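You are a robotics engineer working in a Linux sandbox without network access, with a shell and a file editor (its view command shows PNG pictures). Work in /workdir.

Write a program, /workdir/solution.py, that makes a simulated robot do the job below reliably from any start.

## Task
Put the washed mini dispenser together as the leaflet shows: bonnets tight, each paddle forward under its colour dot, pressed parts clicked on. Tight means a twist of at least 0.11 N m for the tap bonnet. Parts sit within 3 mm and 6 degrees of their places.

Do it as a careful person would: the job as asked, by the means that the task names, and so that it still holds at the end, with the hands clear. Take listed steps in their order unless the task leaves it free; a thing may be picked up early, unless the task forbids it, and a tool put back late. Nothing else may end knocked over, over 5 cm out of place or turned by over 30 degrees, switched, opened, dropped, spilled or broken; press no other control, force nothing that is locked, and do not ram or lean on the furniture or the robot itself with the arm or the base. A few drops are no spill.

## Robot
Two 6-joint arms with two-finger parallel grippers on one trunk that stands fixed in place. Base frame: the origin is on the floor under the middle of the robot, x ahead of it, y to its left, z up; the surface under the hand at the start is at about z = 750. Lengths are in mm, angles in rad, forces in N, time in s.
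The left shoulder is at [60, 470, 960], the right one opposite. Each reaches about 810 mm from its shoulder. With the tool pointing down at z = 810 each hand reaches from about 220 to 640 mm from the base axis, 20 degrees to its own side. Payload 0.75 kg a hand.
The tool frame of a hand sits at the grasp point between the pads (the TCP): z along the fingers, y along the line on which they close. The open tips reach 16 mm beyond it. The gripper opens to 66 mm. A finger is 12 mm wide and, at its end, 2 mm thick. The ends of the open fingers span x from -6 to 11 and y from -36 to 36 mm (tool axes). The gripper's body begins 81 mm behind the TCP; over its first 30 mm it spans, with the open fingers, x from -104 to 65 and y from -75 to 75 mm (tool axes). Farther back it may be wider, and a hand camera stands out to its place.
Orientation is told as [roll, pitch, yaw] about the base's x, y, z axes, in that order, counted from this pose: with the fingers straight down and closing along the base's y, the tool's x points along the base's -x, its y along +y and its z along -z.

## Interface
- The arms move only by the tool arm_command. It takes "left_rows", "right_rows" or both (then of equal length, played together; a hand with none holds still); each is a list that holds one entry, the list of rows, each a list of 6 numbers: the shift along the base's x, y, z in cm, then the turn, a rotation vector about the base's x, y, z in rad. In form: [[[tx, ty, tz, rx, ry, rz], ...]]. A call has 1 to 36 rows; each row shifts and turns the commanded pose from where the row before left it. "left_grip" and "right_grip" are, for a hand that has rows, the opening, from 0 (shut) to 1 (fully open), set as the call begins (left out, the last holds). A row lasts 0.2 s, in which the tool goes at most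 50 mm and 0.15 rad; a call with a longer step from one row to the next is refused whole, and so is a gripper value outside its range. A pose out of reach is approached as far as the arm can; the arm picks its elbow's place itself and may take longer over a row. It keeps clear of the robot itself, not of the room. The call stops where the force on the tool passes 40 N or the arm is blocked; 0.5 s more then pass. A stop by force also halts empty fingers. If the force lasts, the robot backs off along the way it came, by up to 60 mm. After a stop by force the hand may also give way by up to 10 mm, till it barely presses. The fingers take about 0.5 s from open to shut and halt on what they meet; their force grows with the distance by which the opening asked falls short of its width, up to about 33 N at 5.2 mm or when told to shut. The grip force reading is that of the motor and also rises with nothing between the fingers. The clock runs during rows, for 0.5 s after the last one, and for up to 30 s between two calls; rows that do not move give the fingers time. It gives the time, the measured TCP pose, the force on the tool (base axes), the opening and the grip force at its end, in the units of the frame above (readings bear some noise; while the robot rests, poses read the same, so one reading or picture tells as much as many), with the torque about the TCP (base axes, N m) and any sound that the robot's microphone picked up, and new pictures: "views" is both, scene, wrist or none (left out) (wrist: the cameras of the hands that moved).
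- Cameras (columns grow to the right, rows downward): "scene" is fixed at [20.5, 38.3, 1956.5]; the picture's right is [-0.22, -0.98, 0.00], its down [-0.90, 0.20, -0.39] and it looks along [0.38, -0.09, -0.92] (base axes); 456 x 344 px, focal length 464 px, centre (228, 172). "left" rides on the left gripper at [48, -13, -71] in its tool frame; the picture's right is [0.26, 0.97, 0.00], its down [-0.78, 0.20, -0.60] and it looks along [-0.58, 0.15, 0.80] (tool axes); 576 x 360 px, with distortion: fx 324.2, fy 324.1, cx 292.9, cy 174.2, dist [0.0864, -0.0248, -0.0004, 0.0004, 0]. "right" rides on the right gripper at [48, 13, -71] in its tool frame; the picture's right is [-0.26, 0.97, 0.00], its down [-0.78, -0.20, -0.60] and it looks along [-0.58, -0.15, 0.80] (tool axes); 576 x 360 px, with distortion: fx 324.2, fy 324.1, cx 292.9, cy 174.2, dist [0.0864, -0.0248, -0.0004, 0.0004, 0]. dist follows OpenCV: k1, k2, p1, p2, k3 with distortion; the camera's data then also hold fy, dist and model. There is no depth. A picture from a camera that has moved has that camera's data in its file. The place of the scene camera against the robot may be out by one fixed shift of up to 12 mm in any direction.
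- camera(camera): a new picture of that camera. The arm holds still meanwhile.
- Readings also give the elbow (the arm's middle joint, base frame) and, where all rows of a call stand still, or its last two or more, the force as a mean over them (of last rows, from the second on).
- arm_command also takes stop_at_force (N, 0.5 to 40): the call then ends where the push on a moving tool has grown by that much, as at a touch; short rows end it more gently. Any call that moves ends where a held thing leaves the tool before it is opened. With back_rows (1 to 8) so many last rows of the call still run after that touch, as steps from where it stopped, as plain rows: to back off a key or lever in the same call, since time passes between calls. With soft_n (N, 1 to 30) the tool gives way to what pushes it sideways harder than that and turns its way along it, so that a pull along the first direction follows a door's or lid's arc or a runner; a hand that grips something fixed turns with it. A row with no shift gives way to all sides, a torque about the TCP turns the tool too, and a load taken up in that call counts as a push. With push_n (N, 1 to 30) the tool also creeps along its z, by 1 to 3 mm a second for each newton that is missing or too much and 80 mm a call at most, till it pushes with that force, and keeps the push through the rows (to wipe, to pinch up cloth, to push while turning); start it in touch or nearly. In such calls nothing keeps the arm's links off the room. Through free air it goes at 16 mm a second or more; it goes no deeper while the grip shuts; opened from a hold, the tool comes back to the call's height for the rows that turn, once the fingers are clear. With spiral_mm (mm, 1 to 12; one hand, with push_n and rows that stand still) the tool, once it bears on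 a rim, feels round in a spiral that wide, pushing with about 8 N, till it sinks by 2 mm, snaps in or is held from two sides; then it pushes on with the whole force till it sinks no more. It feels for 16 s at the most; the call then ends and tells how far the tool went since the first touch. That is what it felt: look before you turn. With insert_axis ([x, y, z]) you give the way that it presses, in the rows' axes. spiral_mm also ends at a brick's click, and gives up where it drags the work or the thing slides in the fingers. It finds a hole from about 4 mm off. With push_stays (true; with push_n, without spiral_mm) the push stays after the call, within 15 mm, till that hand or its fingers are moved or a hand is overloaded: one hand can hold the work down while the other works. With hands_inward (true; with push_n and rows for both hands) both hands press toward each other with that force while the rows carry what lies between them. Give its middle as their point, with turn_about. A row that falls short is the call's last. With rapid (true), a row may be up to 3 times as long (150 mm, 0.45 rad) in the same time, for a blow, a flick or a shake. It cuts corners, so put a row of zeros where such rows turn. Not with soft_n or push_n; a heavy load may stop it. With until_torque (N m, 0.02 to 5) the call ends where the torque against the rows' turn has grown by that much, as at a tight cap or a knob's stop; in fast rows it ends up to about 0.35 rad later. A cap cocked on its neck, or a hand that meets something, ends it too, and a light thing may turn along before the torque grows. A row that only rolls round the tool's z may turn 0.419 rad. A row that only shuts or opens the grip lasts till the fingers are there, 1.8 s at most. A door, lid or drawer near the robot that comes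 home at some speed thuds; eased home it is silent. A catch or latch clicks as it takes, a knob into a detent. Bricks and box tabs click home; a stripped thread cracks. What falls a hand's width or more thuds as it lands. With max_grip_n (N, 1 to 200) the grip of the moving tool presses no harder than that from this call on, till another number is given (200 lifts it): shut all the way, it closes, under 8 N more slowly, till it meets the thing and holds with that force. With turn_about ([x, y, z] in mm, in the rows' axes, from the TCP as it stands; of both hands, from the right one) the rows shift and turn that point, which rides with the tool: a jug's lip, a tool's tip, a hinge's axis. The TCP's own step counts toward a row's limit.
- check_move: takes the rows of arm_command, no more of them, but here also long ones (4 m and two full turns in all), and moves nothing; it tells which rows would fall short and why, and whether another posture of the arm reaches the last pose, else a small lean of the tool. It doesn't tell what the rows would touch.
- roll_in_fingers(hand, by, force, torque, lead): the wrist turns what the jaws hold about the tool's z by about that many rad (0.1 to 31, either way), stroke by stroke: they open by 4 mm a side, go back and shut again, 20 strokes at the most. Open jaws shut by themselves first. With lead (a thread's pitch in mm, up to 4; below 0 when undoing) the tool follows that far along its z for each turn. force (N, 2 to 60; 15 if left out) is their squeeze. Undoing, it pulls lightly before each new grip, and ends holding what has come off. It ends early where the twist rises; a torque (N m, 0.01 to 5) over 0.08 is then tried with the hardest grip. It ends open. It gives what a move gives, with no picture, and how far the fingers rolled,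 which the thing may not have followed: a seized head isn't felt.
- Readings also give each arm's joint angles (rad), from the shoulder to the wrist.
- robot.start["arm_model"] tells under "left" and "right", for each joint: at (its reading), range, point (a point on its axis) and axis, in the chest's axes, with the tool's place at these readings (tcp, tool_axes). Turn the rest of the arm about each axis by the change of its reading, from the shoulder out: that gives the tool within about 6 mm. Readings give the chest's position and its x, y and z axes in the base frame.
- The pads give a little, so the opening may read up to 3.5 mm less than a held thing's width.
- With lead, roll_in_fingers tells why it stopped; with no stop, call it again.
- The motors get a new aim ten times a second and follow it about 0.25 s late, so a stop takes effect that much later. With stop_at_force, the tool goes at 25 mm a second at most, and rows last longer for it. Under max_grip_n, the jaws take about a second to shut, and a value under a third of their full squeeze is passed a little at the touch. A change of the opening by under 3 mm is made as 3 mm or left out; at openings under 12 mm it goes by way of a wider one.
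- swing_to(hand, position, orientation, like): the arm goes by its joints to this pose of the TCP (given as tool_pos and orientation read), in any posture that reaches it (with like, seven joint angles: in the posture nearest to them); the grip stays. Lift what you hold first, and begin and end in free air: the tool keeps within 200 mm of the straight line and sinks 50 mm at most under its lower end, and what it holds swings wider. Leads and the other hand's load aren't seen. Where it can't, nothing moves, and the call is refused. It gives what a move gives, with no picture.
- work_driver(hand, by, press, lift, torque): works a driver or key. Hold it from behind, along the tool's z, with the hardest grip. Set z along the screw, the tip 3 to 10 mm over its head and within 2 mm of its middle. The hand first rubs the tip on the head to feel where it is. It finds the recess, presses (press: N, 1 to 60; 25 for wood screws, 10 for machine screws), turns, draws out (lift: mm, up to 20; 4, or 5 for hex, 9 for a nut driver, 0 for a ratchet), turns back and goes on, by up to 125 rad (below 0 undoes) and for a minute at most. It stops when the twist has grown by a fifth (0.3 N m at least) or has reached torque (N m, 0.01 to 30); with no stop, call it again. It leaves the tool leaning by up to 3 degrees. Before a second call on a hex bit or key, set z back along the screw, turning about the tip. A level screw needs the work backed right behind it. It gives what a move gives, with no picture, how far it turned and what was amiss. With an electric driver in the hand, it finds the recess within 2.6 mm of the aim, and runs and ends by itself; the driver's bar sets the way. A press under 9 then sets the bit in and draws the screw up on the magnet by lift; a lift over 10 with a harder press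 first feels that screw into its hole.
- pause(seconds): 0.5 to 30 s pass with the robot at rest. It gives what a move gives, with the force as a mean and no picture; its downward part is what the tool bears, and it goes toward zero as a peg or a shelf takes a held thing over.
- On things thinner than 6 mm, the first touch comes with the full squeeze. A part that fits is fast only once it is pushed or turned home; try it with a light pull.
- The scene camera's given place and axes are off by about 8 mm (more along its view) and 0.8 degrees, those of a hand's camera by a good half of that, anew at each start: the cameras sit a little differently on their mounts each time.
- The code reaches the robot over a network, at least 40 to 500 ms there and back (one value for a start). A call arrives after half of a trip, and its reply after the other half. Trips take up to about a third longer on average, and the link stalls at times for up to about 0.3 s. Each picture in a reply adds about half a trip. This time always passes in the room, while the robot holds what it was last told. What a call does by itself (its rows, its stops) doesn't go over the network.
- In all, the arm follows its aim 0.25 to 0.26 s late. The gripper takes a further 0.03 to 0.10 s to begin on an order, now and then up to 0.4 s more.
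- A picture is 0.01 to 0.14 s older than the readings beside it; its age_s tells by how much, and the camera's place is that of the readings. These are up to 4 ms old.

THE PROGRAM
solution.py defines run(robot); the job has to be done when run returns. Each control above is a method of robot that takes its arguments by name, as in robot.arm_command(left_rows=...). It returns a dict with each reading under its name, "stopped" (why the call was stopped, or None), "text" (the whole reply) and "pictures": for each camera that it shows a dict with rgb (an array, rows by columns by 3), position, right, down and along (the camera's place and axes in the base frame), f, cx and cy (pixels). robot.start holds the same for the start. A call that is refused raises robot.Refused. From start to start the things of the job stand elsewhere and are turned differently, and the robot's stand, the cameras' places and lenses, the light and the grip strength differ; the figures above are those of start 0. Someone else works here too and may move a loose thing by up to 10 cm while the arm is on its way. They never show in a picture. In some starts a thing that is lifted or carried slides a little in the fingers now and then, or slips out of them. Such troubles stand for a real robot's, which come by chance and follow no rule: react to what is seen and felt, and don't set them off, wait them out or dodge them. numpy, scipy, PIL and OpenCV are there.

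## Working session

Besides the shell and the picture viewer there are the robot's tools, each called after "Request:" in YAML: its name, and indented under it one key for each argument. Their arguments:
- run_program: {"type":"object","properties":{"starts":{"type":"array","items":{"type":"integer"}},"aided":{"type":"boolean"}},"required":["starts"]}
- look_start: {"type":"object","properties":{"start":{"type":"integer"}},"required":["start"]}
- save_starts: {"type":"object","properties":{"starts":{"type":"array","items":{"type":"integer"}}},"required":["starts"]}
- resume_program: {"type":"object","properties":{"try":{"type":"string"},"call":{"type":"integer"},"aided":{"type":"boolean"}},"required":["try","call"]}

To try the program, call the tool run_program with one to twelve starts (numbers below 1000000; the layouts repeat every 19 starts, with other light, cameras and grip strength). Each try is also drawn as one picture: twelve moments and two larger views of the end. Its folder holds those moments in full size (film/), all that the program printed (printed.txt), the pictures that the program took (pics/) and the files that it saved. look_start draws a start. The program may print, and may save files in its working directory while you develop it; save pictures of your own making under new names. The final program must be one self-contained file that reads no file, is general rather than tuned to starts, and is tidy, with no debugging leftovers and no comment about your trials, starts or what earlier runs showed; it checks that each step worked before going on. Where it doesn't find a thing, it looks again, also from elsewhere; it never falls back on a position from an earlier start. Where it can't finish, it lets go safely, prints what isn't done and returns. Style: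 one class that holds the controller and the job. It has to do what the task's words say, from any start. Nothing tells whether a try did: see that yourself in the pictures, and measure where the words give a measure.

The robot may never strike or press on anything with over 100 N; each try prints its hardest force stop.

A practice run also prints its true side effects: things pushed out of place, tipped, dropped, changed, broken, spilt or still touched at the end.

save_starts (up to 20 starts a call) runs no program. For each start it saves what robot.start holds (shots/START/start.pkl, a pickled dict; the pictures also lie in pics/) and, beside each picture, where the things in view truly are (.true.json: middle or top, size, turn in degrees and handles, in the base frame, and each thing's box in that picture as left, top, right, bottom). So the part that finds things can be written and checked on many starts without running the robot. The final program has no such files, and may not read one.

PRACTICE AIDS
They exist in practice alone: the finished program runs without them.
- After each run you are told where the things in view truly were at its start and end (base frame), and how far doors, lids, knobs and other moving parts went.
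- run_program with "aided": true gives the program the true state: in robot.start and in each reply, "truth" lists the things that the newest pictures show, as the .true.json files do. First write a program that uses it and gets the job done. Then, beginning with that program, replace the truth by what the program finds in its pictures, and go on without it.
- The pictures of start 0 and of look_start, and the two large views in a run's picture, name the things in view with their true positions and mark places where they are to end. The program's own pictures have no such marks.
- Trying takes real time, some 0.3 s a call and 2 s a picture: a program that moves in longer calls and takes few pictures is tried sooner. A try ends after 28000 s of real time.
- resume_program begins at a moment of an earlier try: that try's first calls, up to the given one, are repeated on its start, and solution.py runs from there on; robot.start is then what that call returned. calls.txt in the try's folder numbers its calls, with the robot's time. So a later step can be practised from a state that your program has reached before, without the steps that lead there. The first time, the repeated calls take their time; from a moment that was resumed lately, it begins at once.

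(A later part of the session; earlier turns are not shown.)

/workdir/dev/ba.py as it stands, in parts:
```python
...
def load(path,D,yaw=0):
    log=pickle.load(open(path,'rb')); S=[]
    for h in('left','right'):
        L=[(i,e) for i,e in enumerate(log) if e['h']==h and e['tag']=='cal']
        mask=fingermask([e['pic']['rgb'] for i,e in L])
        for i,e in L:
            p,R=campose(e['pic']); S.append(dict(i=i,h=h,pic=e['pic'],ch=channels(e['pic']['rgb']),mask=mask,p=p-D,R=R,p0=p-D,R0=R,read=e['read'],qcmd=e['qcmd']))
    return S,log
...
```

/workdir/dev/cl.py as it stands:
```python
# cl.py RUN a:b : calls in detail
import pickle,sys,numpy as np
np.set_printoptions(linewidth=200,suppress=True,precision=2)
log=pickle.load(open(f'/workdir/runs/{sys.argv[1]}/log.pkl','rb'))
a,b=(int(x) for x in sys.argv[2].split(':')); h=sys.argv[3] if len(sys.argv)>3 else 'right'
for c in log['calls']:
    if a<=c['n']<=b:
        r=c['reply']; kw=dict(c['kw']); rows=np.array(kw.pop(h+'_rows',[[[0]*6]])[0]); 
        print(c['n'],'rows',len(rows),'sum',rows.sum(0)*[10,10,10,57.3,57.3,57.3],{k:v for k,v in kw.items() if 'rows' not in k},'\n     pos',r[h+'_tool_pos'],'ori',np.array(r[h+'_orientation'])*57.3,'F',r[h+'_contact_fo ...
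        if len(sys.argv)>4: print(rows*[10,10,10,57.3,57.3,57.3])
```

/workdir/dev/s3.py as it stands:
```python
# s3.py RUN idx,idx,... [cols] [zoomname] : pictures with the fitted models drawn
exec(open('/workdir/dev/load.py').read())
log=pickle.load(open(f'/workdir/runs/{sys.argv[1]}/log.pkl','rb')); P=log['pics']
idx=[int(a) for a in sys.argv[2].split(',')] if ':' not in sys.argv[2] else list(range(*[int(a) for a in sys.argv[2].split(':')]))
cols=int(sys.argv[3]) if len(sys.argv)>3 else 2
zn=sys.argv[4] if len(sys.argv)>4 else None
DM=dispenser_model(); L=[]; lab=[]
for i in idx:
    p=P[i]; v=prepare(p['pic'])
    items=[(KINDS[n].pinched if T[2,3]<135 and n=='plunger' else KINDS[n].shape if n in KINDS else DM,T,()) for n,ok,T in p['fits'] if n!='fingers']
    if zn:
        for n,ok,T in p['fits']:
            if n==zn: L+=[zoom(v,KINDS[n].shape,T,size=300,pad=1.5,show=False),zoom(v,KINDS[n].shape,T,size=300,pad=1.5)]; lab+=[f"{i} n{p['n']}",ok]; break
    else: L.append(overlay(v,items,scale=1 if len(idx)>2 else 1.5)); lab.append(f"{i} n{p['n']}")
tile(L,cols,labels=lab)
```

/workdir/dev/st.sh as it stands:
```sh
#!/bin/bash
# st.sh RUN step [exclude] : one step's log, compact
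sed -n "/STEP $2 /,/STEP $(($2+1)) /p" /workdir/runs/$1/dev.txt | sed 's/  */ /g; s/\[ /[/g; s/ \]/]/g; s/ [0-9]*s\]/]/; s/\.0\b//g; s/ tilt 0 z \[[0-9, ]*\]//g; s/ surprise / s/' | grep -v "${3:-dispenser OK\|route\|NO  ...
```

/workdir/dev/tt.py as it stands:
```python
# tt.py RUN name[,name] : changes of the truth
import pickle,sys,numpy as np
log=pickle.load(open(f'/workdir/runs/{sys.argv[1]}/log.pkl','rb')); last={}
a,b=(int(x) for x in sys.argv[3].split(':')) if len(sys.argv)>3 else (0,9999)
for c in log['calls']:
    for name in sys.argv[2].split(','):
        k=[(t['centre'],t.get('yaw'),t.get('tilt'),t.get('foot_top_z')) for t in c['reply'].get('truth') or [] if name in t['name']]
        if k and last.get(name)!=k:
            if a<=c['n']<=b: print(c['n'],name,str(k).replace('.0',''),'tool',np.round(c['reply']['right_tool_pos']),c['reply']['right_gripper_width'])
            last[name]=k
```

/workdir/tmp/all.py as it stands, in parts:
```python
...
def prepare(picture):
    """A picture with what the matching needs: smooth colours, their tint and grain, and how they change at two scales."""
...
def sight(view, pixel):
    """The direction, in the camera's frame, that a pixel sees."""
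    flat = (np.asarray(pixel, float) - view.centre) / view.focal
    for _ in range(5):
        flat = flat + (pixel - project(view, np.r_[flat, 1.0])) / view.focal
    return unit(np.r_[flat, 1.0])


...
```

View /workdir/tmp/a.png

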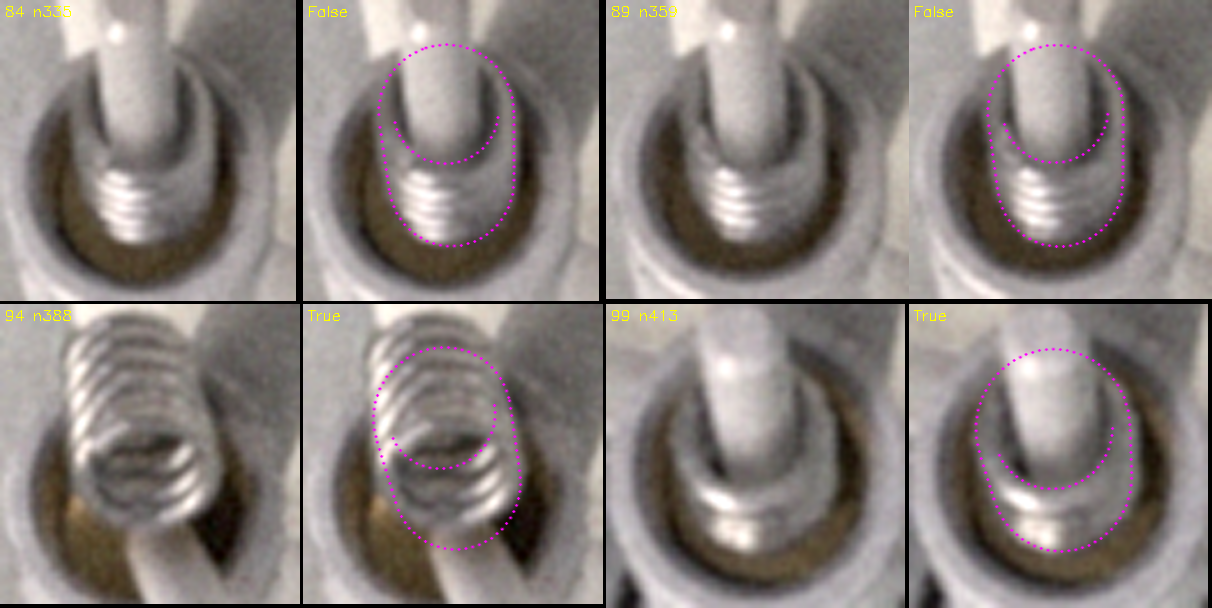

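```bash
cd /workdir && dev/st.sh 036_start142 5 "dispenser OK\|route\|NO None\|spot \|plan .* None" | cut -c1-220 | head -120
```

```text
[229] STEP 5 grille
[229] plan right grille lean 28 here 1.3 there 1.7 q [1.09 0.56 1.77 -0.71 0.71 1.69]
[229] plan right grille lean 25 here 0.6 there 1.4 q [1.07 0.56 1.75 -0.61 0.72 1.59]
[229] plan right grille lean 25 here 2.1 there 1.4 q [1.07 0.56 1.75 -0.61 0.72 1.59]
[229] plan left grille lean 31 here 1.8 there -4.4 q [-1.22 1.14 0.64 0.51 1.22 -1.38]
[229] plan right grille lean 25 here 2.2 there 1.4 q [1.07 0.56 1.75 -0.61 0.72 1.59]
[229] plan left grille lean 34 here 1.4 there -3.3 q [-1.24 1.13 0.68 0.57 1.2 -1.44]
[229] plan right grille lean 25 here -0.7 there 1.4 q [1.07 0.56 1.75 -0.61 0.72 1.59]
[229] plan right grille lean 25 here 0.7 there 1.4 q [1.07 0.56 1.75 -0.61 0.72 1.59]
[229] plan right grille lean 25 here 1.6 there 1.4 q [1.07 0.56 1.75 -0.61 0.72 1.59]
[229] plan left grille lean 31 here -3.7 there -4.4 q [-1.22 1.14 0.64 0.51 1.22 -1.38]
[229] plan right grille lean 0 here 3.4 there -2.1 q [1.04 0.75 1.39 0.04 0.98 -1.9]
[229] relay right -inf 2.303959781345811 [-160. 60. 0.] -10
[229] take right grille 1.3 lean 0 here 3.4 there -2.1 q [1.04 0.75 1.39 0.04 0.98 -1.9]
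[231] pic 63 right grille OK share 0.74 n 445 s1.9 step [1. -0.87 0.39 0.02 -0. 0.05]
[231] pic 63 right grille OK share 0.71 n 447 s1.3 step [1. -0.9 0.3 -0.02 -0.02 0.02]
[231] pic 63 right grille OK share 0.74 n 445 s1.3 step [1. -0.89 0.35 -0.01 -0.03 0.03]
[234] at grasp [0.25 -0.56 -1.46 -0.06 -0.2 -1.17]
[235] width 6.8 33.5
[237] pic 64 right grille OK share 0.83 n 264 s1.6 step [0.22 -0.76 0.49 -0.76 0.83 -0.81]
[237] pic 64 right grille OK share 0.83 n 266 s1.1 step [0.23 -0.75 0.5 -0.86 0.84 -0.79]
[237] pic 64 right grille OK share 0.83 n 267 s0.5 step [0.24 -0.75 0.5 -0.88 0.84 -0.8]
[237] spin merit -1.8346596541716038
[240] set F [-1.9 -4.1 4.2] w 6.8 q3 1.39 lag [-3. 21. 2. 0. -10. 2.] part [-0.99 -1.04 4.56 -0.42 0.27 -0.34] Tz 0.04 <[301, -37, 760] yaw 80 tilt 1 z [752, 768]> 
[241] set F [-3.4 -8.1 9.8] w 6.8 q3 1.39 lag [0. 33. 5. -0. -10. 0.] part [0.22 1.05 1.78 -0.02 0.04 -0.34] Tz 0.04 <[302, -35, 757] yaw 80> 
[245] pic 65 right grille OK share 0.83 n 415 s1.7 step [-0.09 0.5 -1.6 -0.42 -0.44 -0.21]
[245] pic 65 right grille OK share 0.83 n 415 s1 step [-0.09 0.51 -1.64 -0.43 -0.44 -0.21]
[245] pic 65 right grille OK share 0.83 n 415 s0.4 step [-0.09 0.51 -1.67 -0.46 -0.45 -0.21]
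[245] plan right grille lean 28 here 2.1 there 1.6 q [1.08 0.56 1.77 -0.71 0.71 1.69]
[245] plan left grille lean 34 here 2.1 there -3.3 q [-1.24 1.13 0.68 0.57 1.2 -1.44]
[245] take right grille 2.2 lean 28 here 2.1 there 1.6 q [1.08 0.56 1.77 -0.71 0.71 1.69]
[248] pic 66 right grille OK share 0.86 n 446 s3.1 step [-0.08 -0.55 -2.65 0.1 -0.1 -0.17]
[248] pic 66 right grille OK share 0.87 n 445 s1.7 step [-0.08 -0.51 -2.83 0.13 -0.11 -0.2]
[248] pic 66 right grille OK share 0.86 n 444 s1.4 step [-0.08 -0.51 -2.84 0.13 -0.11 -0.2]
[251] at grasp [-0.17 0.69 -0.2 0.03 -0.11 0.2]
[252] width 6.8 32.6
[254] pic 67 right grille OK share 0.84 n 295 s0.4 step [-0.08 0.14 -0.1 -0.17 -0.42 0.12]
[254] pic 67 right grille OK share 0.84 n 296 s0.3 step [-0.08 0.14 -0.1 -0.17 -0.42 0.12]
[254] pic 67 right grille OK share 0.84 n 296 s0.1 step [-0.08 0.13 -0.11 -0.16 -0.42 0.12]
[254] spin merit 1.6899103410532215
[256] pic 68 right pan OK share 0.59 n 182 s2.4 step [1.52 -0.1 1.16 -0.54 0.36 0.35]
[256] pic 68 right grille OK share 0.86 n 293 s0.7 step [-0.04 -0. 0.01 -0.07 -0.1 0.09]
[256] pic 68 right grille OK share 0.88 n 291 s0.3 step [-0.06 0.01 0.02 -0.13 -0.13 0.12]
[256] pic 68 right grille OK share 0.88 n 290 s0.2 step [-0.08 0.02 0.01 -0.12 -0.1 0.13]
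[256] seen F [3.7 7.8 -4.4] w 6.8 q3 1.77 lag [-2. -22. 7. -2. -6. -3.] part [-0.69 -3.05 29.74 -1.07 0.54 -1.25] Tz -0.19 <[374, -99, 813] yaw 87 tilt 3 z [803, 822]> 
[259] pic 69 right pan OK share 0.73 n 204 s1.5 step [-0.18 -0.12 -0.09 -0.13 -0.07 0.11]
[259] pic 69 right grille OK share 0.83 n 294 s1 step [-0.05 0.04 -0.09 -0. -0.17 0.05]
[259] pic 69 right grille OK share 0.82 n 295 s0.6 step [-0.1 0.01 -0.27 0.17 -0.28 0.06]
[259] pic 69 right grille OK share 0.80 n 297 s0.2 step [-0.09 0. -0.3 0.19 -0.32 0.05]
[259] seen F [-1.9 -2.7 2.8] w 6.8 q3 1.78 lag [-0. 21. -0. -5. -2. 1.] part [-0.35 0.4 11.88 -0.54 0.23 0.02] Tz -0.03 <[376, -97, 794] yaw 88 tilt 3 z [785, 804]> 
[260] settled F [-1.6 -3.4 1.7] w 6.8 q3 1.78 lag [0. 19. 1. -1. 1. -2.] part [0.19 -0.24 9.26 -0.72 0.59 0.26] Tz 0.09 <[376, -97, 792] yaw 89 tilt 3 z [783, 802]> 
[261] lower 8 0 0 F [-5.1 -4.1 9.2] w 6.8 q3 1.78 lag [-5. 28. 0. 4. -13. -6.] part [0.65 -0.26 6.12 -0.65 0.5 0.2] Tz -0.23 <[377, -97, 789] yaw 89 tilt 3 z [779, 798]> 
[262] lower 8 0 0 F [-5.3 -5.5 10.5] w 6.8 q3 1.77 lag [0. 30. 2. -4. -12. 0.] part [1.22 0.23 5.93 -0.77 0.54 0.32] Tz -0.29 <[377, -97, 789] yaw 89 tilt 3 z [779, 798]> 
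[263] lower 8 2.5 0 F [-5.6 -9.5 12.5] w 6.8 q3 1.77 lag [-2. 34. 2. 7. -8. -1.] part [0.88 1.1 5.35 -0.9 0.58 0.64] Tz 0.05 <[377, -97, 789] yaw 89 tilt 3 z [779, 799]> 
[264] lower 8 2 [2.84 -1.64 0.] F [-3.7 0.9 8.9] w 6.8 q3 1.77 lag [-9. 28. 4. 9. -2. -9.] part [2.24 2.16 3.89 -1.03 0.25 0.55] Tz -0.19 <[378, -96, 787] yaw 89 tilt 4 z [778, 796]> 
[265] lower 8 2.5 0 F [0.4 -4. 6.1] w 6.8 q3 1.77 lag [3. 29. 2. 14. 6. -14.] part [2.13 2.03 3.53 -1.46 0.44 0.43] Tz 0.16 <[378, -96, 787] yaw 89 tilt 5 z [778, 796]> 
[266] lower 8 2 [-0. -3.27 0.] F [-1.6 -4.1 5.7] w 6.8 q3 1.77 lag [-1. 27. 2. 6. 5. -9.] part [-0.46 -0.53 2.56 -1.72 1.48 0.11] Tz 0.2 <[376, -99, 786] yaw 89 tilt 6 z [777, 796]> 
[267] lower 8 5 0 F [-0.8 2.4 10.6] w 6.8 q3 1.77 lag [-4. 33. 2. 10. -3. -9.] part [0.26 0.5 2.16 -1.77 0.92 0.01] Tz -0.12 <[377, -97, 786] yaw 89 tilt 7 z [776, 796]> 
[268] lower 8 7.5 0 F [0.3 -1.3 11.3] w 6.8 q3 1.77 lag [-0. 36. 6. 12. -1. -3.] part [0.6 0.29 1.53 -1.88 1. 0.03] Tz 0.06 <[377, -97, 786] yaw 89 tilt 7 z [776, 796]> 
[272] pic 70 right grille NO share 0.63 n 410 s3.7 step [1.32 2.21 -2.18 -1.91 0.63 0.57]
[272] pic 70 right grille OK share 0.86 n 401 s4.4 step [1.57 3.08 -1.33 -5.81 1.19 1.29]
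[272] pic 70 right grille OK share 0.87 n 405 s1.8 step [1.59 3.15 -1.29 -6.44 1.3 1.33]
[272] misfit grille [0.07 0.86 3.49 -4.77 -0.68 -0.18] False <[376, -97, 786] yaw 88 tilt 7 z [776, 796]> <[464, -97, 870] yaw -91>
[272] plan right grille lean 28 here 1.6 there 1.5 q [1.09 0.56 1.78 -0.73 0.7 1.72]
[272] plan left grille lean 45 here -1 there -0.7 q [-1.29 1.12 0.79 0.83 1.16 -1.64]
[272] take right grille 1.6 lean 28 here 1.6 there 1.5 q [1.09 0.56 1.78 -0.73 0.7 1.72]
[274] pic 71 right grille OK share 0.85 n 417 s1.4 step [-0.65 0.53 0.3 -0.1 -0.09 0.06]
[274] pic 71 right grille OK share 0.81 n 412 s1.4 step [-1.55 -1.33 -2.74 0.02 -0.02 -0.01]
[274] pic 71 right grille OK share 0.81 n 411 s0.5 step [-1.56 -1.33 -2.77 0.02 -0.01 -0.01]
[278] at grasp [-0.27 0.04 -0.86 -0.05 0.34 0.41]
[279] width 6.8 33.5
[281] pic 72 right grille OK share 0.83 n 289 s0.8 step [-0.01 -0.32 0.1 -0.74 0.13 0.15]
[281] pic 72 right grille OK share 0.83 n 292 s0.4 step [-0. -0.3 0.12 -0.82 0.14 0.16]
[281] pic 72 right grille OK share 0.83 n 292 s0.2 step [-0. -0.3 0.13 -0.84 0.15 0.16]
[281] spin merit -inf
[282] spin merit 2.358861369221483
[284] set F [-3.3 -6.8 2.3] w 6.8 q3 1.51 lag [-0. 21. 2. -2. -3. 3.] part [0.97 -0.08 4.89 -0.17 -0.18 -0.29] Tz 0.1 <[303, -36, 761] yaw 79 tilt 1 z [753, 769]> 
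[285] set F [-1.9 -5. 9.] w 6.8 q3 1.51 lag [-2. 30. 2. 6. -9. -8.] part [0.19 -0.03 0.19 -0.24 -0.21 -0.33] Tz -0.1 <[303, -35, 757] yaw 79 tilt 1 z [750, 764]> 
[289] pic 73 right grille OK share 0.88 n 440 s0.8 step [-0.06 0.46 -0.54 0.42 -0.34 0.21]
[289] pic 73 right grille OK share 0.88 n 440 s0.6 step [-0.06 0.46 -0.59 0.49 -0.37 0.2]
[289] pic 73 right grille OK share 0.88 n 440 s0.2 step [-0.06 0.46 -0.59 0.52 -0.38 0.21]
[291] pic 74 right pan NO share 0.65 n 266 s1.1 step [0.2 -0.18 -0.69 -0.03 -0.01 0.01]
[291] pic 74 right pan NO share 0.65 n 265 s1 step [0.4 -0.25 -0.97 -0.08 -0.07 -0.03]
[291] pic 74 right pan OK share 0.81 n 263 s1.4 step [2.33 -1.46 -3.8 -0.05 -0.1 -0.07]
[293] plan right grille lean 25 here 2.2 there 1.7 q [1.07 0.55 1.77 -0.64 0.71 1.63]
[293] plan left grille lean 34 here 1.4 there -3.1 q [-1.25 1.13 0.69 0.59 1.2 -1.45]
[293] take right grille 2.6 lean 25 here 2.2 there 1.7 q [1.07 0.55 1.77 -0.64 0.71 1.63]
[295] pic 76 right grille OK share 0.84 n 443 s0.7 step [-0.3 -0.29 0.22 0.12 -0.01 -0.01]
[295] pic 76 right grille OK share 0.85 n 443 s0.7 step [-0.31 -0.28 0.21 0.13 -0.02 -0.01]
[295] pic 76 right grille OK share 0.85 n 444 s0.7 step [-0.31 -0.28 0.21 0.14 -0.01 -0.01]
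[299] at grasp [-0.37 -0.09 -0.95 0.13 0.41 -0.23]
[300] width 6.8 32.8
[302] pic 77 right grille OK share 0.82 n 299 s0.5 step [0. -0.01 -0.33 -0.08 0.33 0.17]
[302] pic 77 right grille OK share 0.82 n 299 s0.4 step [-0. -0.01 -0.34 -0.07 0.33 0.18]
[302] pic 77 right grille OK share 0.82 n 299 s0.2 step [0. -0.01 -0.34 -0.08 0.33 0.18]
[302] spin merit 1.7466443042944038
[304] pic 78 right pan OK share 0.59 n 179 s1.4 step [0.51 0.02 0.43 -0.07 -0.1 0.22]
[304] pic 78 right grille OK share 0.82 n 298 s0.4 step [0.02 0.03 0. -0.16 -0.03 0.02]
[304] pic 78 right grille OK share 0.82 n 300 s0.3 step [0.02 0.03 -0. -0.19 -0.03 0.02]
[304] pic 78 right grille OK share 0.82 n 300 s0.2 step [0.04 0.02 0. -0.21 -0.07 0.02]
[304] seen F [4.8 9.8 -4.2] w 6.8 q3 1.76 lag [-1. -22. 8. -2. -7. 1.] part [0.78 -2.2 29.25 -1.55 0.5 -0.66] Tz -0.2 <[373, -99, 813] yaw 88 tilt 4 z [803, 822]> 
[307] pic 79 right pan OK share 0.75 n 150 s1.6 step [0.17 0.21 0.45 0.02 -0.13 0.09]
[307] pic 79 right grille OK share 0.82 n 301 s0.6 step [-0. 0.03 -0.08 -0.04 -0.04 -0.01]
[307] pic 79 right grille OK share 0.80 n 301 s0.5 step [-0.02 0.02 -0.19 0.04 -0.08 -0.03]
[307] pic 79 right grille OK share 0.80 n 300 s0.3 step [0.01 0.01 -0.2 0.02 -0.13 -0.04]
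[307] seen F [-2. -3.3 3.9] w 6.8 q3 1.76 lag [-0. 17. -0. 2. -3. 0.] part [-0.72 -0.52 10.35 -0.6 0.29 -0.15] Tz -0.16 <[373, -98, 793] yaw 88 tilt 3 z [784, 802]> 
[310] settled F [1.6 1.8 -0.5] w 6.8 q3 1.77 lag [0. 7. -1. 0. 6. -2.] part [-0.45 0.33 8.97 -0.67 0.22 0.25] Tz 0 <[373, -97, 792] yaw 89 tilt 3 z [783, 801]> 
[311] lower 8 0 0 F [-1.6 -3.6 3.3] w 6.8 q3 1.77 lag [-3. 19. 0. 7. -0. -8.] part [0.67 0.71 1.73 -0.47 -0.02 0.33] Tz 0.02 <[375, -97, 785] yaw 89 tilt 3 z [776, 793]> 
[315] pic 80 right grille OK share 0.81 n 437 s1.5 step [0.41 1.5 0.73 0.22 0.21 0.11]
[315] pic 80 right grille OK share 0.82 n 434 s0.9 step [0.42 1.52 0.77 0.27 0.18 0.13]
[315] pic 80 right grille OK share 0.81 n 431 s0.4 step [0.46 1.6 0.97 0.53 0.16 0.09]
[315] misfit grille [1.61 0.34 0.74 2.2 -0.65 0.33] False <[375, -98, 783] yaw 89> <[464, -97, 870] yaw -91>
[317] pic 81 right pan OK share 0.86 n 247 s1.1 step [-0.21 0.09 -0.38 -0.04 -0.06 -0.04]
[317] pic 81 right pan OK share 0.86 n 247 s1.1 step [-0.24 0.12 -0.36 -0.04 -0.06 -0.03]
[317] pic 81 right pan OK share 0.82 n 256 s1.3 step [-2.04 1.28 2.24 -0.09 -0.05 -0.03]
[319] misfit pan [-4.61 -1.12 0.29 -2.07 0.45 -0.37] True <[374, -97, 770] yaw -91> <[464, -97, 870] yaw -91>
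[319] tool merit 0.6637721899945703 [1.19 0.63 1.8 -0.95 0.8 2.1] 38.00000000000001
[321] push in 2 [-4.66 0.67 -1.46 -0.35 0.07 0.31] <[375, -97, 770] yaw -91> <[464, -97, 870] yaw -91> F [-10.5 -8.5 4.8] w 0 q3 1.80 lag [-19. 16. -12. -7. -7. -4.] Tz -0.09 
[322] push in 6 [-4.3 2.55 -0.72 0.18 0.31 0.32] <[375, -97, 770] yaw -91> <[464, -97, 870] yaw -91> F [-11.2 1.2 -4.] w 0 q3 1.80 lag [-27. -20. -10. -18. 2. -1.] Tz -0.04 
[324] pic 83 right pan OK share 0.74 n 333 s1.4 step [-1.02 -0.69 -1.15 -0.35 -0.31 0.3]
```

```bash
cd /workdir && dev/st.sh 036_start148 5 "dispenser OK\|route\|NO None" | cut -c1-180 | head -150
```

```text
[207] STEP 5 grille
[207] plan right grille None
[207] plan left grille None
[207] spot grille (-205, 10, 0) 10
[207] spot grille (-200, 60, 0) 9
[207] spot grille (-175, 80, 0) 7
[207] spot grille (-185, 10, 0) 8
[207] spot grille (-170, 60, 0) 9
[207] spot grille (-170, 70, 0) 5
[207] spot grille (-175, 10, 0) 11
[207] spot grille (-165, 60, 0) 9
[207] spot grille (-220, 70, 0) 7
[207] spot grille (-165, 10, 0) 7
[207] spot grille (-170, 60, 0) 7
[207] spot grille (-210, 70, 0) 7
[207] plan right grille lean 28 here -0.2 there -1.4 q [1. 0.4 2.08 -0.9 0.47 1.68]
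[207] plan left grille None
[207] plan right grille None
[207] plan left grille None
[207] plan right grille None
[207] plan left grille None
[207] plan right grille None
[207] plan left grille None
[207] plan right grille None
[207] plan left grille None
[207] plan right grille None
[207] plan left grille None
[207] plan right grille lean 28 here 0.6 there -1.4 q [1. 0.4 2.08 -0.9 0.47 1.68]
[207] plan left grille None
[207] plan right grille None
[207] plan left grille None
[207] plan right grille None
[207] plan left grille None
[207] plan right grille None
[207] plan left grille None
[207] plan right grille None
[207] plan left grille None
[207] plan right grille None
[207] plan left grille None
[207] plan right grille lean 0 here 2.8 there -1.3 q [1.04 0.44 2.01 -0.05 0.65 -1.1]
[207] plan left grille None
[207] relay right -inf -3.1165395717940347 [-205. 10. 0.] -55
[207] take right grille 1.5 lean 0 here 2.8 there -1.3 q [1.04 0.44 2.01 -0.05 0.65 -1.1]
[209] pic 56 right grille OK share 0.77 n 429 s1.5 step [0.99 -0.17 0.58 -0.09 0. -0.]
[209] pic 56 right grille OK share 0.78 n 429 s1 step [1. -0.17 0.57 -0.08 -0.03 -0.01]
[209] pic 56 right grille OK share 0.78 n 429 s0.9 step [1. -0.17 0.58 -0.08 -0.02 -0.02]
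[209] pic 56 right spring OK share 0.77 n 57 s2 step [0.02 -0.49 -0.23 -0.59 0.84 0.53]
[213] at grasp [-0.21 0.48 1.98 0.41 0.13 0.26]
[214] width 6.7 33.1
[216] pic 57 right grille OK share 0.89 n 224 s1.3 step [-0.21 -0.97 0.43 -0.25 -0.04 0.12]
[216] pic 57 right grille OK share 0.90 n 222 s0.8 step [-0.21 -0.98 0.44 -0.24 -0.04 0.12]
[216] pic 57 right grille OK share 0.90 n 222 s0.4 step [-0.21 -0.98 0.44 -0.26 -0.05 0.12]
[216] spot grille (-160, 60, 0) 7
[216] spin merit -1.7920973101124082
[218] set F [-0.7 -2.6 7.9] w 6.7 q3 2.02 lag [2. 24. 0. -0. -5. 7.] part [0.72 -0.07 6.59 0.54 -0.39 0.02] Tz 0.03 <[256, -147, 761] yaw 35 tilt 9 z [750, 772]> 
[219] set F [-0.6 -0.2 12.7] w 6.7 q3 2.02 lag [1. 28. 1. -2. -5. 4.] part [0.49 0.68 -0.01 0.72 -0.2 -0.12] Tz -0.04 <[255, -146, 757] yaw 34> 
[223] pic 58 right grille OK share 0.84 n 421 s0.4 step [-0.44 -0.42 -0.13 0.08 -0.02 0.09]
[223] pic 58 right grille OK share 0.85 n 425 s0.3 step [-0.44 -0.42 -0.13 0.11 -0. 0.1]
[223] pic 58 right grille OK share 0.84 n 425 s0.1 step [-0.44 -0.42 -0.13 0.12 0. 0.1]
[223] plan right grille lean 28 here -0.2 there -1.4 q [1. 0.4 2.08 -0.9 0.47 1.68]
[223] plan left grille None
[223] spot grille (-205, 10, 0) 9
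[223] spot grille (-200, 60, 0) 9
[223] spot grille (-175, 80, 0) 7
[223] spot grille (-185, 10, 0) 8
[223] spot grille (-170, 60, 0) 9
[223] spot grille (-170, 70, 0) 5
[223] spot grille (-175, 10, 0) 11
[223] spot grille (-165, 60, 0) 9
[223] spot grille (-220, 70, 0) 7
[223] spot grille (-165, 10, 0) 7
[223] spot grille (-170, 60, 0) 7
[223] spot grille (-210, 70, 0) 7
[223] plan right grille lean 28 here -0.1 there -1.4 q [1. 0.4 2.08 -0.9 0.47 1.68]
[223] plan left grille None
[223] plan right grille None
[223] plan left grille None
[223] plan right grille None
[223] plan left grille None
[223] plan right grille None
[223] plan left grille None
[223] plan right grille None
[223] plan left grille None
[223] plan right grille None
[223] plan left grille None
[223] plan right grille lean 28 here 0.9 there -1.4 q [1. 0.4 2.08 -0.9 0.47 1.68]
[223] plan left grille None
[223] plan right grille None
[223] plan left grille None
[223] plan right grille None
[223] plan left grille None
[223] plan right grille None
[223] plan left grille None
[223] plan right grille None
[223] plan left grille None
[223] take right grille -3.1 lean 28 here -0.2 there -1.4 q [1. 0.4 2.08 -0.9 0.47 1.68]
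[225] pic 59 right grille OK share 0.86 n 418 s0.9 step [-0.57 -0. 0.44 -0.06 0.11 -0.13]
[225] pic 59 right grille OK share 0.86 n 419 s0.5 step [-0.6 -0. 0.44 -0.06 0.19 -0.11]
[225] pic 59 right grille OK share 0.86 n 418 s0.5 step [-0.59 -0.01 0.45 -0.05 0.18 -0.11]
[227] at grasp [-0.13 -0.27 -1.12 -0.03 0.21 -0.22]
[228] width 6.7 33.1
[230] pic 60 right grille OK share 0.93 n 284 s0.5 step [-0.04 -0.39 0.16 0.14 -0. -0.21]
[230] spin merit -1.3937130798538941
[233] pic 61 right pan OK share 0.72 n 162 s1.3 step [0.25 0.1 0.81 -0.14 0.32 -0.01]
[233] pic 61 right grille NO share 0.29 n 279 s0.6 step [0. 0.02 0.04 -0.25 0.01 0.09]
[233] pic 61 right grille NO share 0.45 n 258 s2.3 step [0.19 2.95 -0.82 -0.5 -0.77 0.42]
[233] pic 61 right grille NO share 0.41 n 250 s0.9 step [0.53 4.07 0.15 -4.9 0.14 1.06]
[234] spot grille (-160, 60, 0) 7
[234] spin merit 0.38330552221842096
[237] set F [-2.2 -9.8 28.2] w 7 q3 2.12 lag [13. 52. 2. -9. -16. 2.] part [5.48 3.52 19.11 2.11 0.6 -0.77] Tz 0.24 <[271, -157, 774] yaw 35 tilt 57 z [750, 798]> 
[238] set F [0. -14. 31.7] w 7 q3 2.12 lag [16. 55. 3. -11. -12. 12.] part [8.17 3.55 11.77 1.84 0.03 -1.09] Tz 0.33 <[273, -158, 772] yaw 35 tilt 46 z [750, 795]> 
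[242] pic 62 right grille NO share 0.24 n 390 s1.9 step [0.56 -1.65 -1.1 -0.22 -1. 1.26]
[242] pic 62 right grille NO share 0.29 n 369 s2 step [0.12 -3.04 -2. 0.1 -1.54 0.97]
[242] pic 62 right grille NO share 0.56 n 255 s3 step [-6.46 -11.72 -5.81 -1.32 2.91 -1.96]
[244] pic 63 right grille NO share 0.25 n 491 s1.1 step [-0.81 -1. -0.83 -0.4 -0.3 -0.2]
[244] pic 63 right grille NO share 0.26 n 493 s1.3 step [-1.56 -1.56 -1.22 -0.32 -0.82 0.27]
[244] pic 63 right grille NO share 0.58 n 489 s4 step [-17.08 -10.51 -4.24 1.11 3.69 -0.27]
[246] pic 64 right grille NO share 0.30 n 459 s3.2 step [0.91 -2.93 -1.19 0.91 -0.74 2.07]
[246] pic 64 right grille NO share 0.43 n 467 s4.2 step [-1.49 -6.75 -2.58 -1.31 3.04 -1.09]
[246] pic 64 right grille OK share 0.60 n 472 s2.7 step [-4.82 -9.79 -7.2 -2.31 3.8 -1.3]
[248] pic 65 right pan OK share 0.89 n 305 s2.9 step [-1.44 -0.89 -0.83 0.07 -0.09 -0.04]
[248] pic 65 right pan OK share 0.89 n 305 s2.9 step [-1.45 -0.88 -0.84 0.06 -0.09 -0.04]
[248] pic 65 right pan OK share 0.89 n 305 s2.9 step [-1.44 -0.88 -0.85 0.06 -0.09 -0.05]
[250] plan right grille None
[250] plan left grille None
[250] spot grille (-205, 10, 0) 10
[250] spot grille (-195, 60, 0) 7
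[250] spot grille (-175, 80, 0) 7
[250] spot grille (-185, 10, 0) 8
[250] spot grille (-165, 60, 0) 7
[250] spot grille (-170, 70, 0) 5
[250] spot grille (-175, 10, 0) 11
[250] spot grille (-165, 60, 0) 10
[250] spot grille (-220, 70, 0) 7
[250] spot grille (-165, 10, 0) 7
[250] spot grille (-170, 60, 0) 7
[250] spot grille (-210, 70, 0) 7
[250] plan right grille lean 28 here -0.1 there -1.6 q [0.99 0.4 2.09 -0.92 0.46 1.68]
[250] plan left grille None
[250] plan right grille None
[250] plan left grille None
[250] plan right grille None
[250] plan left grille None
[250] plan right grille None
[250] plan left grille None
[250] plan right grille None
[250] plan left grille None
[250] plan right grille None
[250] plan left grille None
[250] plan right grille lean 28 here 0.9 there -1.6 q [0.99 0.4 2.09 -0.92 0.46 1.68]
```

```bash
cd /workdir && python3 dev/cl.py 036_start148 229:233 right 1 | cut -c1-250 | head -90; python3 dev/tt.py 036_start148 "grille,mini disp,pan" 205:260; grep -n "route" runs/036_start148/dev.txt | sed -n '/\[23[0-4] /p'; python3 dev/s3.py 036_start148 59,60,61,62 2
```

```text
229 rows 11 sum [ 5.44  0.76 45.28  3.95  1.34  0.31] {} 
     pos [263.1, -161.3, 803.0] ori [ -0.4  -28.88 125.43] F [2.5, 3.2, -5.5] w 6.7 q [0.728, 0.372, 2.124, 0.785, 0.744, -2.077] None None
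[[ 2.57  1.5   4.72  0.51 -0.49 -0.12]
 [ 2.53  1.45  4.76  0.51 -0.5  -0.11]
 [ 0.21 -0.2   7.13  0.59  0.49  0.08]
 [ 0.14 -0.32  7.15  0.59  0.48  0.1 ]
 [ 0.07 -0.44  7.16  0.59  0.47  0.11]
 [-0.   -0.56  7.17  0.58  0.45  0.12]
 [-0.04 -0.39  4.31  0.35  0.27  0.08]
 [-0.03 -0.2   2.01  0.16  0.12  0.04]
 [-0.01 -0.09  0.86  0.07  0.05  0.02]
 [ 0.    0.    0.    0.    0.    0.  ]
 [ 0.    0.    0.    0.    0.    0.  ]]
230 rows 1 sum [0. 0. 0. 0. 0. 0.] {'views': 'wrist'} 
     pos [263.1, -161.3, 803.2] ori [ -0.4  -28.88 125.43] F [3.1, 4.2, -5.4] w 6.7 q [0.726, 0.372, 2.124, 0.785, 0.744, -2.077] None None
[[0. 0. 0. 0. 0. 0.]]
231 rows 36 sum [  75.08    1.42   36.69   -7.27  -29.41 -112.24] {} 
     pos [343.2, -155.7, 854.0] ori [ -2.01 -31.63   9.57] F [1.3, 2.0, 3.7] w 7.0 q [1.038, 0.271, 2.072, -0.82, 0.616, 1.52] None None
[[  0.63   0.25  -1.68  -0.13  -0.2    0.32]
 [ -5.16  11.62  14.22   0.18   0.04   0.12]
 [ -5.99  11.02  14.51   0.14   0.03   0.1 ]
 [ -6.78  10.37  14.78   0.11   0.02   0.07]
 [ -7.51   9.67  15.02   0.09   0.01   0.04]
 [ -8.18   8.93  15.24   0.07  -0.01  -0.01]
 [ -8.8    8.15  15.43   0.06  -0.02  -0.05]
 [ -9.35   7.33  15.61   0.05  -0.04  -0.11]
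 [ -9.83   6.47  15.76   0.06  -0.05  -0.17]
 [ -1.63  -3.65 -15.14  -1.76   1.07  -0.2 ]
 [  5.    -5.76  -7.15  -3.26   0.19  -4.6 ]
 [  5.2   -5.68  -6.68  -3.03  -0.    -4.68]
 [  5.39  -5.56  -6.21  -2.79  -0.19  -4.75]
 [  5.55  -5.42  -5.76  -2.55  -0.37  -4.8 ]
 [  5.69  -5.25  -5.3   -2.3   -0.54  -4.83]
 [  5.8   -5.06  -4.86  -2.05  -0.7   -4.85]
 [  5.9   -4.83  -4.43  -1.8   -0.85  -4.86]
 [  5.97  -4.59  -4.01  -1.54  -0.99  -4.85]
 [  6.02  -4.32  -3.61  -1.29  -1.12  -4.83]
 [  6.04  -4.04  -3.22  -1.03  -1.23  -4.79]
 [  6.04  -3.74  -2.85  -0.77  -1.34  -4.74]
 [  6.02  -3.42  -2.5   -0.52  -1.43  -4.69]
 [  5.97  -3.09  -2.17  -0.26  -1.51  -4.62]
 [  5.9   -2.74  -1.86  -0.01  -1.57  -4.54]
 [  5.8   -2.39  -1.57   0.23  -1.62  -4.45]
 [  5.68  -2.04  -1.3    0.47  -1.65  -4.36]
 [  5.54  -1.67  -1.06   0.71  -1.67  -4.25]
 [  5.38  -1.31  -0.84   0.94  -1.68  -4.14]
 [  5.2   -0.94  -0.64   1.16  -1.67  -4.03]
 [  4.99  -0.58  -0.47   1.37  -1.65  -3.91]
 [  4.77  -0.23  -0.32   1.58  -1.62  -3.79]
 [  4.52   0.13  -0.2    1.77  -1.57  -3.66]
 [  4.26   0.47  -0.1    1.96  -1.5   -3.53]
 [  3.99   0.8   -0.02   2.14  -1.43  -3.4 ]
 [  3.69   1.12   0.03   2.3   -1.34  -3.27]
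 [  3.39   1.42   0.06   2.45  -1.24  -3.15]]
232 rows 8 sum [  6.26   2.84 -18.24   2.8    0.52  -2.71] {} 
     pos [347.3, -152.8, 835.8] ori [  1.26 -31.92   5.21] F [-3.1, -2.0, 7.6] w 6.7 q [1.028, 0.319, 2.079, -0.894, 0.557, 1.663] None None
[[  3.07   1.71   0.07   2.59  -1.13  -3.02]
 [  2.98   1.46   4.08   0.55  -0.31  -0.27]
 [  0.2   -0.04 -11.18  -0.18   0.97   0.3 ]
 [  0.03  -0.14  -6.72  -0.1    0.59   0.17]
 [ -0.01  -0.1   -3.14  -0.04   0.28   0.08]
 [ -0.01  -0.05  -1.34  -0.02   0.12   0.03]
 [  0.     0.     0.     0.     0.     0.  ]
 [  0.     0.     0.     0.     0.     0.  ]]
233 rows 1 sum [0. 0. 0. 0. 0. 0.] {'views': 'wrist'} 
     pos [347.4, -152.8, 835.8] ori [  1.38 -31.92   5.1 ] F [-2.4, -0.3, 6.8] w 6.7 q [1.028, 0.319, 2.079, -0.895, 0.557, 1.663] None None
[[0. 0. 0. 0. 0. 0.]]
214 grille [([436, -454, 769], -93, 0, [762, 776])] tool [ 427. -451.  785.] 6.7
215 grille [([436, -455, 802], -93, 1, [795, 810])] tool [ 426. -452.  818.] 6.7
217 grille [([255, -150, 772], 35, 14, [759, 784])] tool [ 258. -147.  792.] 6.7
218 grille [([256, -147, 761], 35, 9, [750, 772])] tool [ 259. -145.  779.] 6.7
219 grille [([255, -146, 757], 34, 0, [750, 764])] tool [ 259. -145.  773.] 6.7
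228 grille [([256, -146, 757], 35, 0, [750, 764])] tool [ 262. -158.  770.] 6.7
229 grille [([256, -147, 792], 35, 4, [783, 801])] tool [ 263. -161.  803.] 6.7
231 grille [([353, -173, 819], -83, 66, [791, 847])] tool [ 343. -156.  854.] 7.0
232 grille [([358, -169, 801], -86, 66, [776, 826])] tool [ 347. -153.  836.] 6.7
234 grille [([359, -169, 802], -86, 65, [776, 827])] tool [ 348. -153.  836.] 6.7
235 grille [([269, -154, 878], 38, 58, [846, 910])] tool [ 266. -160.  904.] 7.0
235 pan [([374, -170, 770], -85, 0, [758, 782])] tool [ 266. -160.  904.] 7.0
236 grille [([268, -157, 775], 35, 65, [750, 800])] tool [ 266. -157.  801.] 6.7
237 grille [([271, -157, 774], 35, 57, [750, 798])] tool [ 268. -157.  789.] 7.0
238 grille [([273, -158, 772], 35, 46, [750, 795])] tool [ 269. -157.  782.] 7.0
239 grille [([273, -156, 772], 35, 45, [750, 795])] tool [ 269. -155.  782.] 7.0
239 pan [([375, -170, 770], -85, 0, [758, 782])] tool [ 269. -155.  782.] 7.0
240 grille [([270, -163, 761], 35, 3, [750, 772])] tool [ 269. -156.  782.] 20.7
454:[230 863s] route 10 4 232 [7.8  7.75]
464:[234 889s] route 16 4 223 [7.49 7.05]
```

```bash
cd /workdir && cat > dev/tilt.py <<'EOF'
# true tilt of parts while a hand holds them, call by call (relative jumps over 5 deg are marked)
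import pickle,sys,numpy as np
from scipy.spatial.transform import Rotation as R
W={'baffle':18,'collar':19.6,'spike':17.1,'filter':20,'pan':2.8,'grille':7.4,'plunger':6,'spring':13,'bonnet':33,'paddle':17.8}
names=sys.argv[1].split(',')
for run in sys.argv[2:]:
    log=pickle.load(open(f'/workdir/runs/{run}/log.pkl','rb')); out=[]; last=None
    for c in log['calls']:
        r=c['reply']; h='left' if 'left_rows' in c['kw'] else 'right'
        for t in r.get('truth') or []:
            n=[k for k in names if k in t['name']]
            if n and abs(r[h+'_gripper_width']-W[n[0]])<3.5 and np.linalg.norm(np.subtract(t['centre'],r[h+'_tool_pos']))<60:
                rows=np.array(c['kw'][h+'_rows'][0]); 
                if len(rows)>9:
                    P=np.cumsum(rows[:,:3]*10,0); P+=np.array(r[h+'_tool_pos'])-P[-1]
                    out.append(f"{c['n']}{h[0]}:{t.get('tilt',0) or 0}(x{P[:,0].min():.0f},z{P[:,2].max():.0f})")
    print(run[-3:],' '.join(out))
EOF
python3 dev/tilt.py grille $(cd runs; ls -d 034_* 036_*)
```

```text
108 238r:3(x463,z820) 240r:17(x269,z879) 241r:11(x278,z795) 253r:2(x272,z807) 255r:2(x270,z831) 257r:1(x405,z845)
110 229r:1(x260,z908) 231r:0(x262,z792) 244r:1(x263,z807) 246r:26(x158,z936) 247r:19(x294,z851) 249r:5(x336,z843) 250r:3(x331,z812) 252r:2(x335,z808) 253r:5(x340,z803) 258r:18(x238,z961) 260r:35(x239,z1103) 263r:18(x237,z1109) 265r:35(x237,z1104) 268r:18(x237,z1109) 270r:35(x239,z1105) 273r:19(x236,z1110) 275r:35(x237,z1105) 278r:18(x238,z1111) 280r:35(x239,z1105) 283r:18(x237,z1112) 285r:35(x237,z1106) 288r:19(x237,z1112) 290r:35(x238,z1104) 293r:18(x237,z1112) 295r:35(x238,z1106) 298r:19(x236,z1112) 300r:35(x237,z1105) 303r:19(x237,z1111) 305r:35(x237,z1104) 308r:19(x236,z1111) 310r:35(x237,z1105) 312r:30(x309,z1114)
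111 
112 246r:1(x418,z820) 248r:1(x276,z919) 250r:1(x304,z790) 262r:2(x273,z805)
114 243r:1(x463,z822) 245r:1(x249,z1005) 258r:1(x270,z804) 260r:2(x268,z827) 262r:1(x393,z838)
115 212r:1(x523,z822) 214r:0(x321,z1005) 215r:0(x335,z796) 227r:2(x326,z803) 229r:1(x324,z824) 231r:1(x455,z837)
116 300r:0(x225,z920) 302r:1(x308,z790) 314r:1(x281,z806) 326r:2(x364,z815)
117 248r:19(x207,z920) 250r:11(x302,z798) 261r:1(x274,z812) 265r:0(x361,z856) 269r:0(x362,z823) 271r:0(x362,z816)
119 220r:0(x226,z875) 222r:1(x300,z793) 234r:2(x277,z807) 236r:3(x279,z868) 238r:2(x366,z828)
120 264r:1(x571,z820) 266r:0(x378,z1054) 268r:1(x413,z796) 281r:1(x378,z807) 285r:1(x461,z851) 289r:0(x462,z819) 294r:0(x464,z813)
122 259r:1(x512,z822) 261r:0(x226,z1053) 262r:0(x318,z797) 274r:1(x312,z808) 276r:1(x310,z827) 278r:1(x403,z848) 282r:1(x404,z823) 300r:3(x404,z834)
126 280r:1(x510,z822) 282r:1(x325,z888) 292r:2(x430,z822)
133 258r:1(x464,z821) 260r:0(x250,z908) 261r:0(x277,z793) 273r:1(x272,z804) 275r:2(x269,z826) 277r:1(x393,z837)
136 204r:0(x414,z820) 206r:0(x295,z1017) 208r:1(x302,z791) 220r:2(x274,z809) 228r:1(x363,z820)
137 235r:0(x523,z822) 237r:0(x319,z1023) 238r:1(x323,z794) 250r:2(x311,z808) 252r:3(x310,z828) 254r:2(x441,z841) 258r:2(x443,z819)
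140 239r:0(x251,z1006) 240r:1(x257,z789) 252r:2(x257,z804) 254r:5(x253,z939) 255r:1(x311,z848) 265r:2(x348,z818)
141 296r:1(x507,z820) 298r:1(x262,z888) 299r:0(x332,z794) 312l:1(x336,z805) 316l:1(x411,z853)
142 236r:1(x427,z822) 238r:1(x240,z951) 240r:1(x307,z798) 253r:1(x277,z807) 257r:3(x352,z842) 280r:10(x353,z835) 283r:1(x270,z845) 284r:1(x282,z796) 301r:1(x280,z810) 305r:3(x351,z842)
143 191r:0(x237,z1006) 192r:0(x260,z789) 204r:1(x258,z804)
144 239r:0(x419,z801) 254r:0(x236,z939) 256r:0(x299,z794) 269r:1(x269,z809) 273r:1(x342,z839)
147 235r:1(x528,z826) 237r:0(x315,z1009) 238r:1(x321,z791) 251r:2(x315,z805) 253r:1(x312,z827) 255r:0(x441,z840) 264r:2(x445,z814)
148 217r:14(x258,z1016) 218r:9(x257,z791) 229r:4(x260,z803) 231r:66(x206,z936) 235r:58(x263,z942) 237r:57(x268,z802)
149 
151 240r:1(x458,z822) 242r:0(x260,z1007) 243r:1(x283,z790) 256r:1(x289,z805) 258r:2(x287,z826) 260r:1(x399,z847)
```

View /workdir/tmp/a.png

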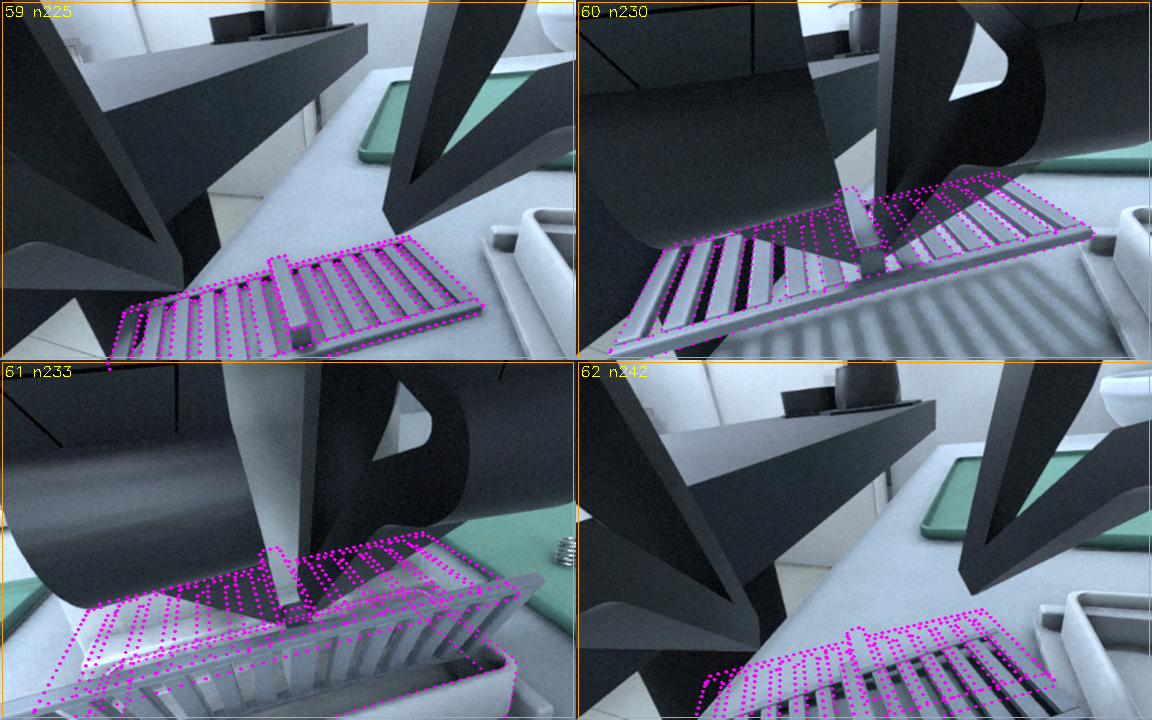

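```bash
cd /workdir && cat > tmp/slab.py <<'EOF'
exec(open('/workdir/dev/load.py').read())
def pic(run,i):
    p=pickle.load(open(f'/workdir/runs/{run}/log.pkl','rb'))['pics'][i]; return p,prepare(p['pic'])
def ray(p,v,u):  # u in the rotated picture
    return p['cam'][:3,3],p['cam'][:3,:3]@sight(v,np.array([575-u[0],359-u[1]],float))
p,v=pic('036_start148',59)
for name,us in (('top',[(105,110),(366,25)]),('bottom',[(200,180),(366,55)]),('table',[(190,280),(370,72)])):
    for u in us:
        o,d=ray(p,v,u); print(name,o,d,'at x=150,165,180,200:',[ (o+d*(x-o[0])/d[0]).round() for x in (150,165,180,200)], 'at z750',(o+d*(750-o[2])/d[2]).round())
st=pickle.load(open('/workdir/runs/036_start148/log.pkl','rb'))['start']['pictures']['scene']
cv2.imwrite('/workdir/tmp/a.png',cv2.resize(np.uint8(255*(st['rgb']/255.)**0.6)[...,::-1],None,fx=2.5,fy=2.5))
print({k:st[k] for k in st if k!='rgb'})
EOF
python3 tmp/slab.py
```

```text
top [ 292.73 -229.84  859.05] [-0.77  0.62 -0.15] at x=150,165,180,200: [array([ 150., -114.,  831.]), array([ 165., -126.,  834.]), array([ 180., -138.,  837.]), array([ 200., -155.,  841.])] at z750 [-262.  220.  750.]
top [ 292.73 -229.84  859.05] [-0.16  0.99 -0.03] at x=150,165,180,200: [array([150., 664., 828.]), array([165., 570., 831.]), array([180., 476., 834.]), array([200., 351., 839.])] at z750 [-202. 2868.  750.]
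bottom [ 292.73 -229.84  859.05] [-0.6   0.71 -0.38] at x=150,165,180,200: [array([150., -61., 767.]), array([165., -79., 777.]), array([180., -96., 787.]), array([ 200., -120.,  799.])] at z750 [123. -29. 750.]
bottom [ 292.73 -229.84  859.05] [-0.16  0.98 -0.11] at x=150,165,180,200: [array([150., 668., 761.]), array([165., 573., 771.]), array([180., 479., 782.]), array([200., 353., 795.])] at z750 [134. 769. 750.]
table [ 292.73 -229.84  859.05] [-0.58  0.54 -0.61] at x=150,165,180,200: [array([150., -97., 707.]), array([ 165., -111.,  723.]), array([ 180., -125.,  739.]), array([ 200., -143.,  760.])] at z750 [ 190. -134.  750.]
table [ 292.73 -229.84  859.05] [-0.14  0.98 -0.15] at x=150,165,180,200: [array([150., 737., 709.]), array([165., 635., 725.]), array([180., 534., 741.]), array([200., 398., 762.])] at z750 [189. 474. 750.]
{'position': array([ -24.1, -117.1, 2010.5]), 'right': array([ 0.09, -1.  ,  0.  ]), 'down': array([-0.95, -0.09, -0.31]), 'along': array([ 0.31,  0.03, -0.95]), 'f': 357.8, 'cx': 228.0, 'cy': 172.0, 'age_s': 0.073}
```

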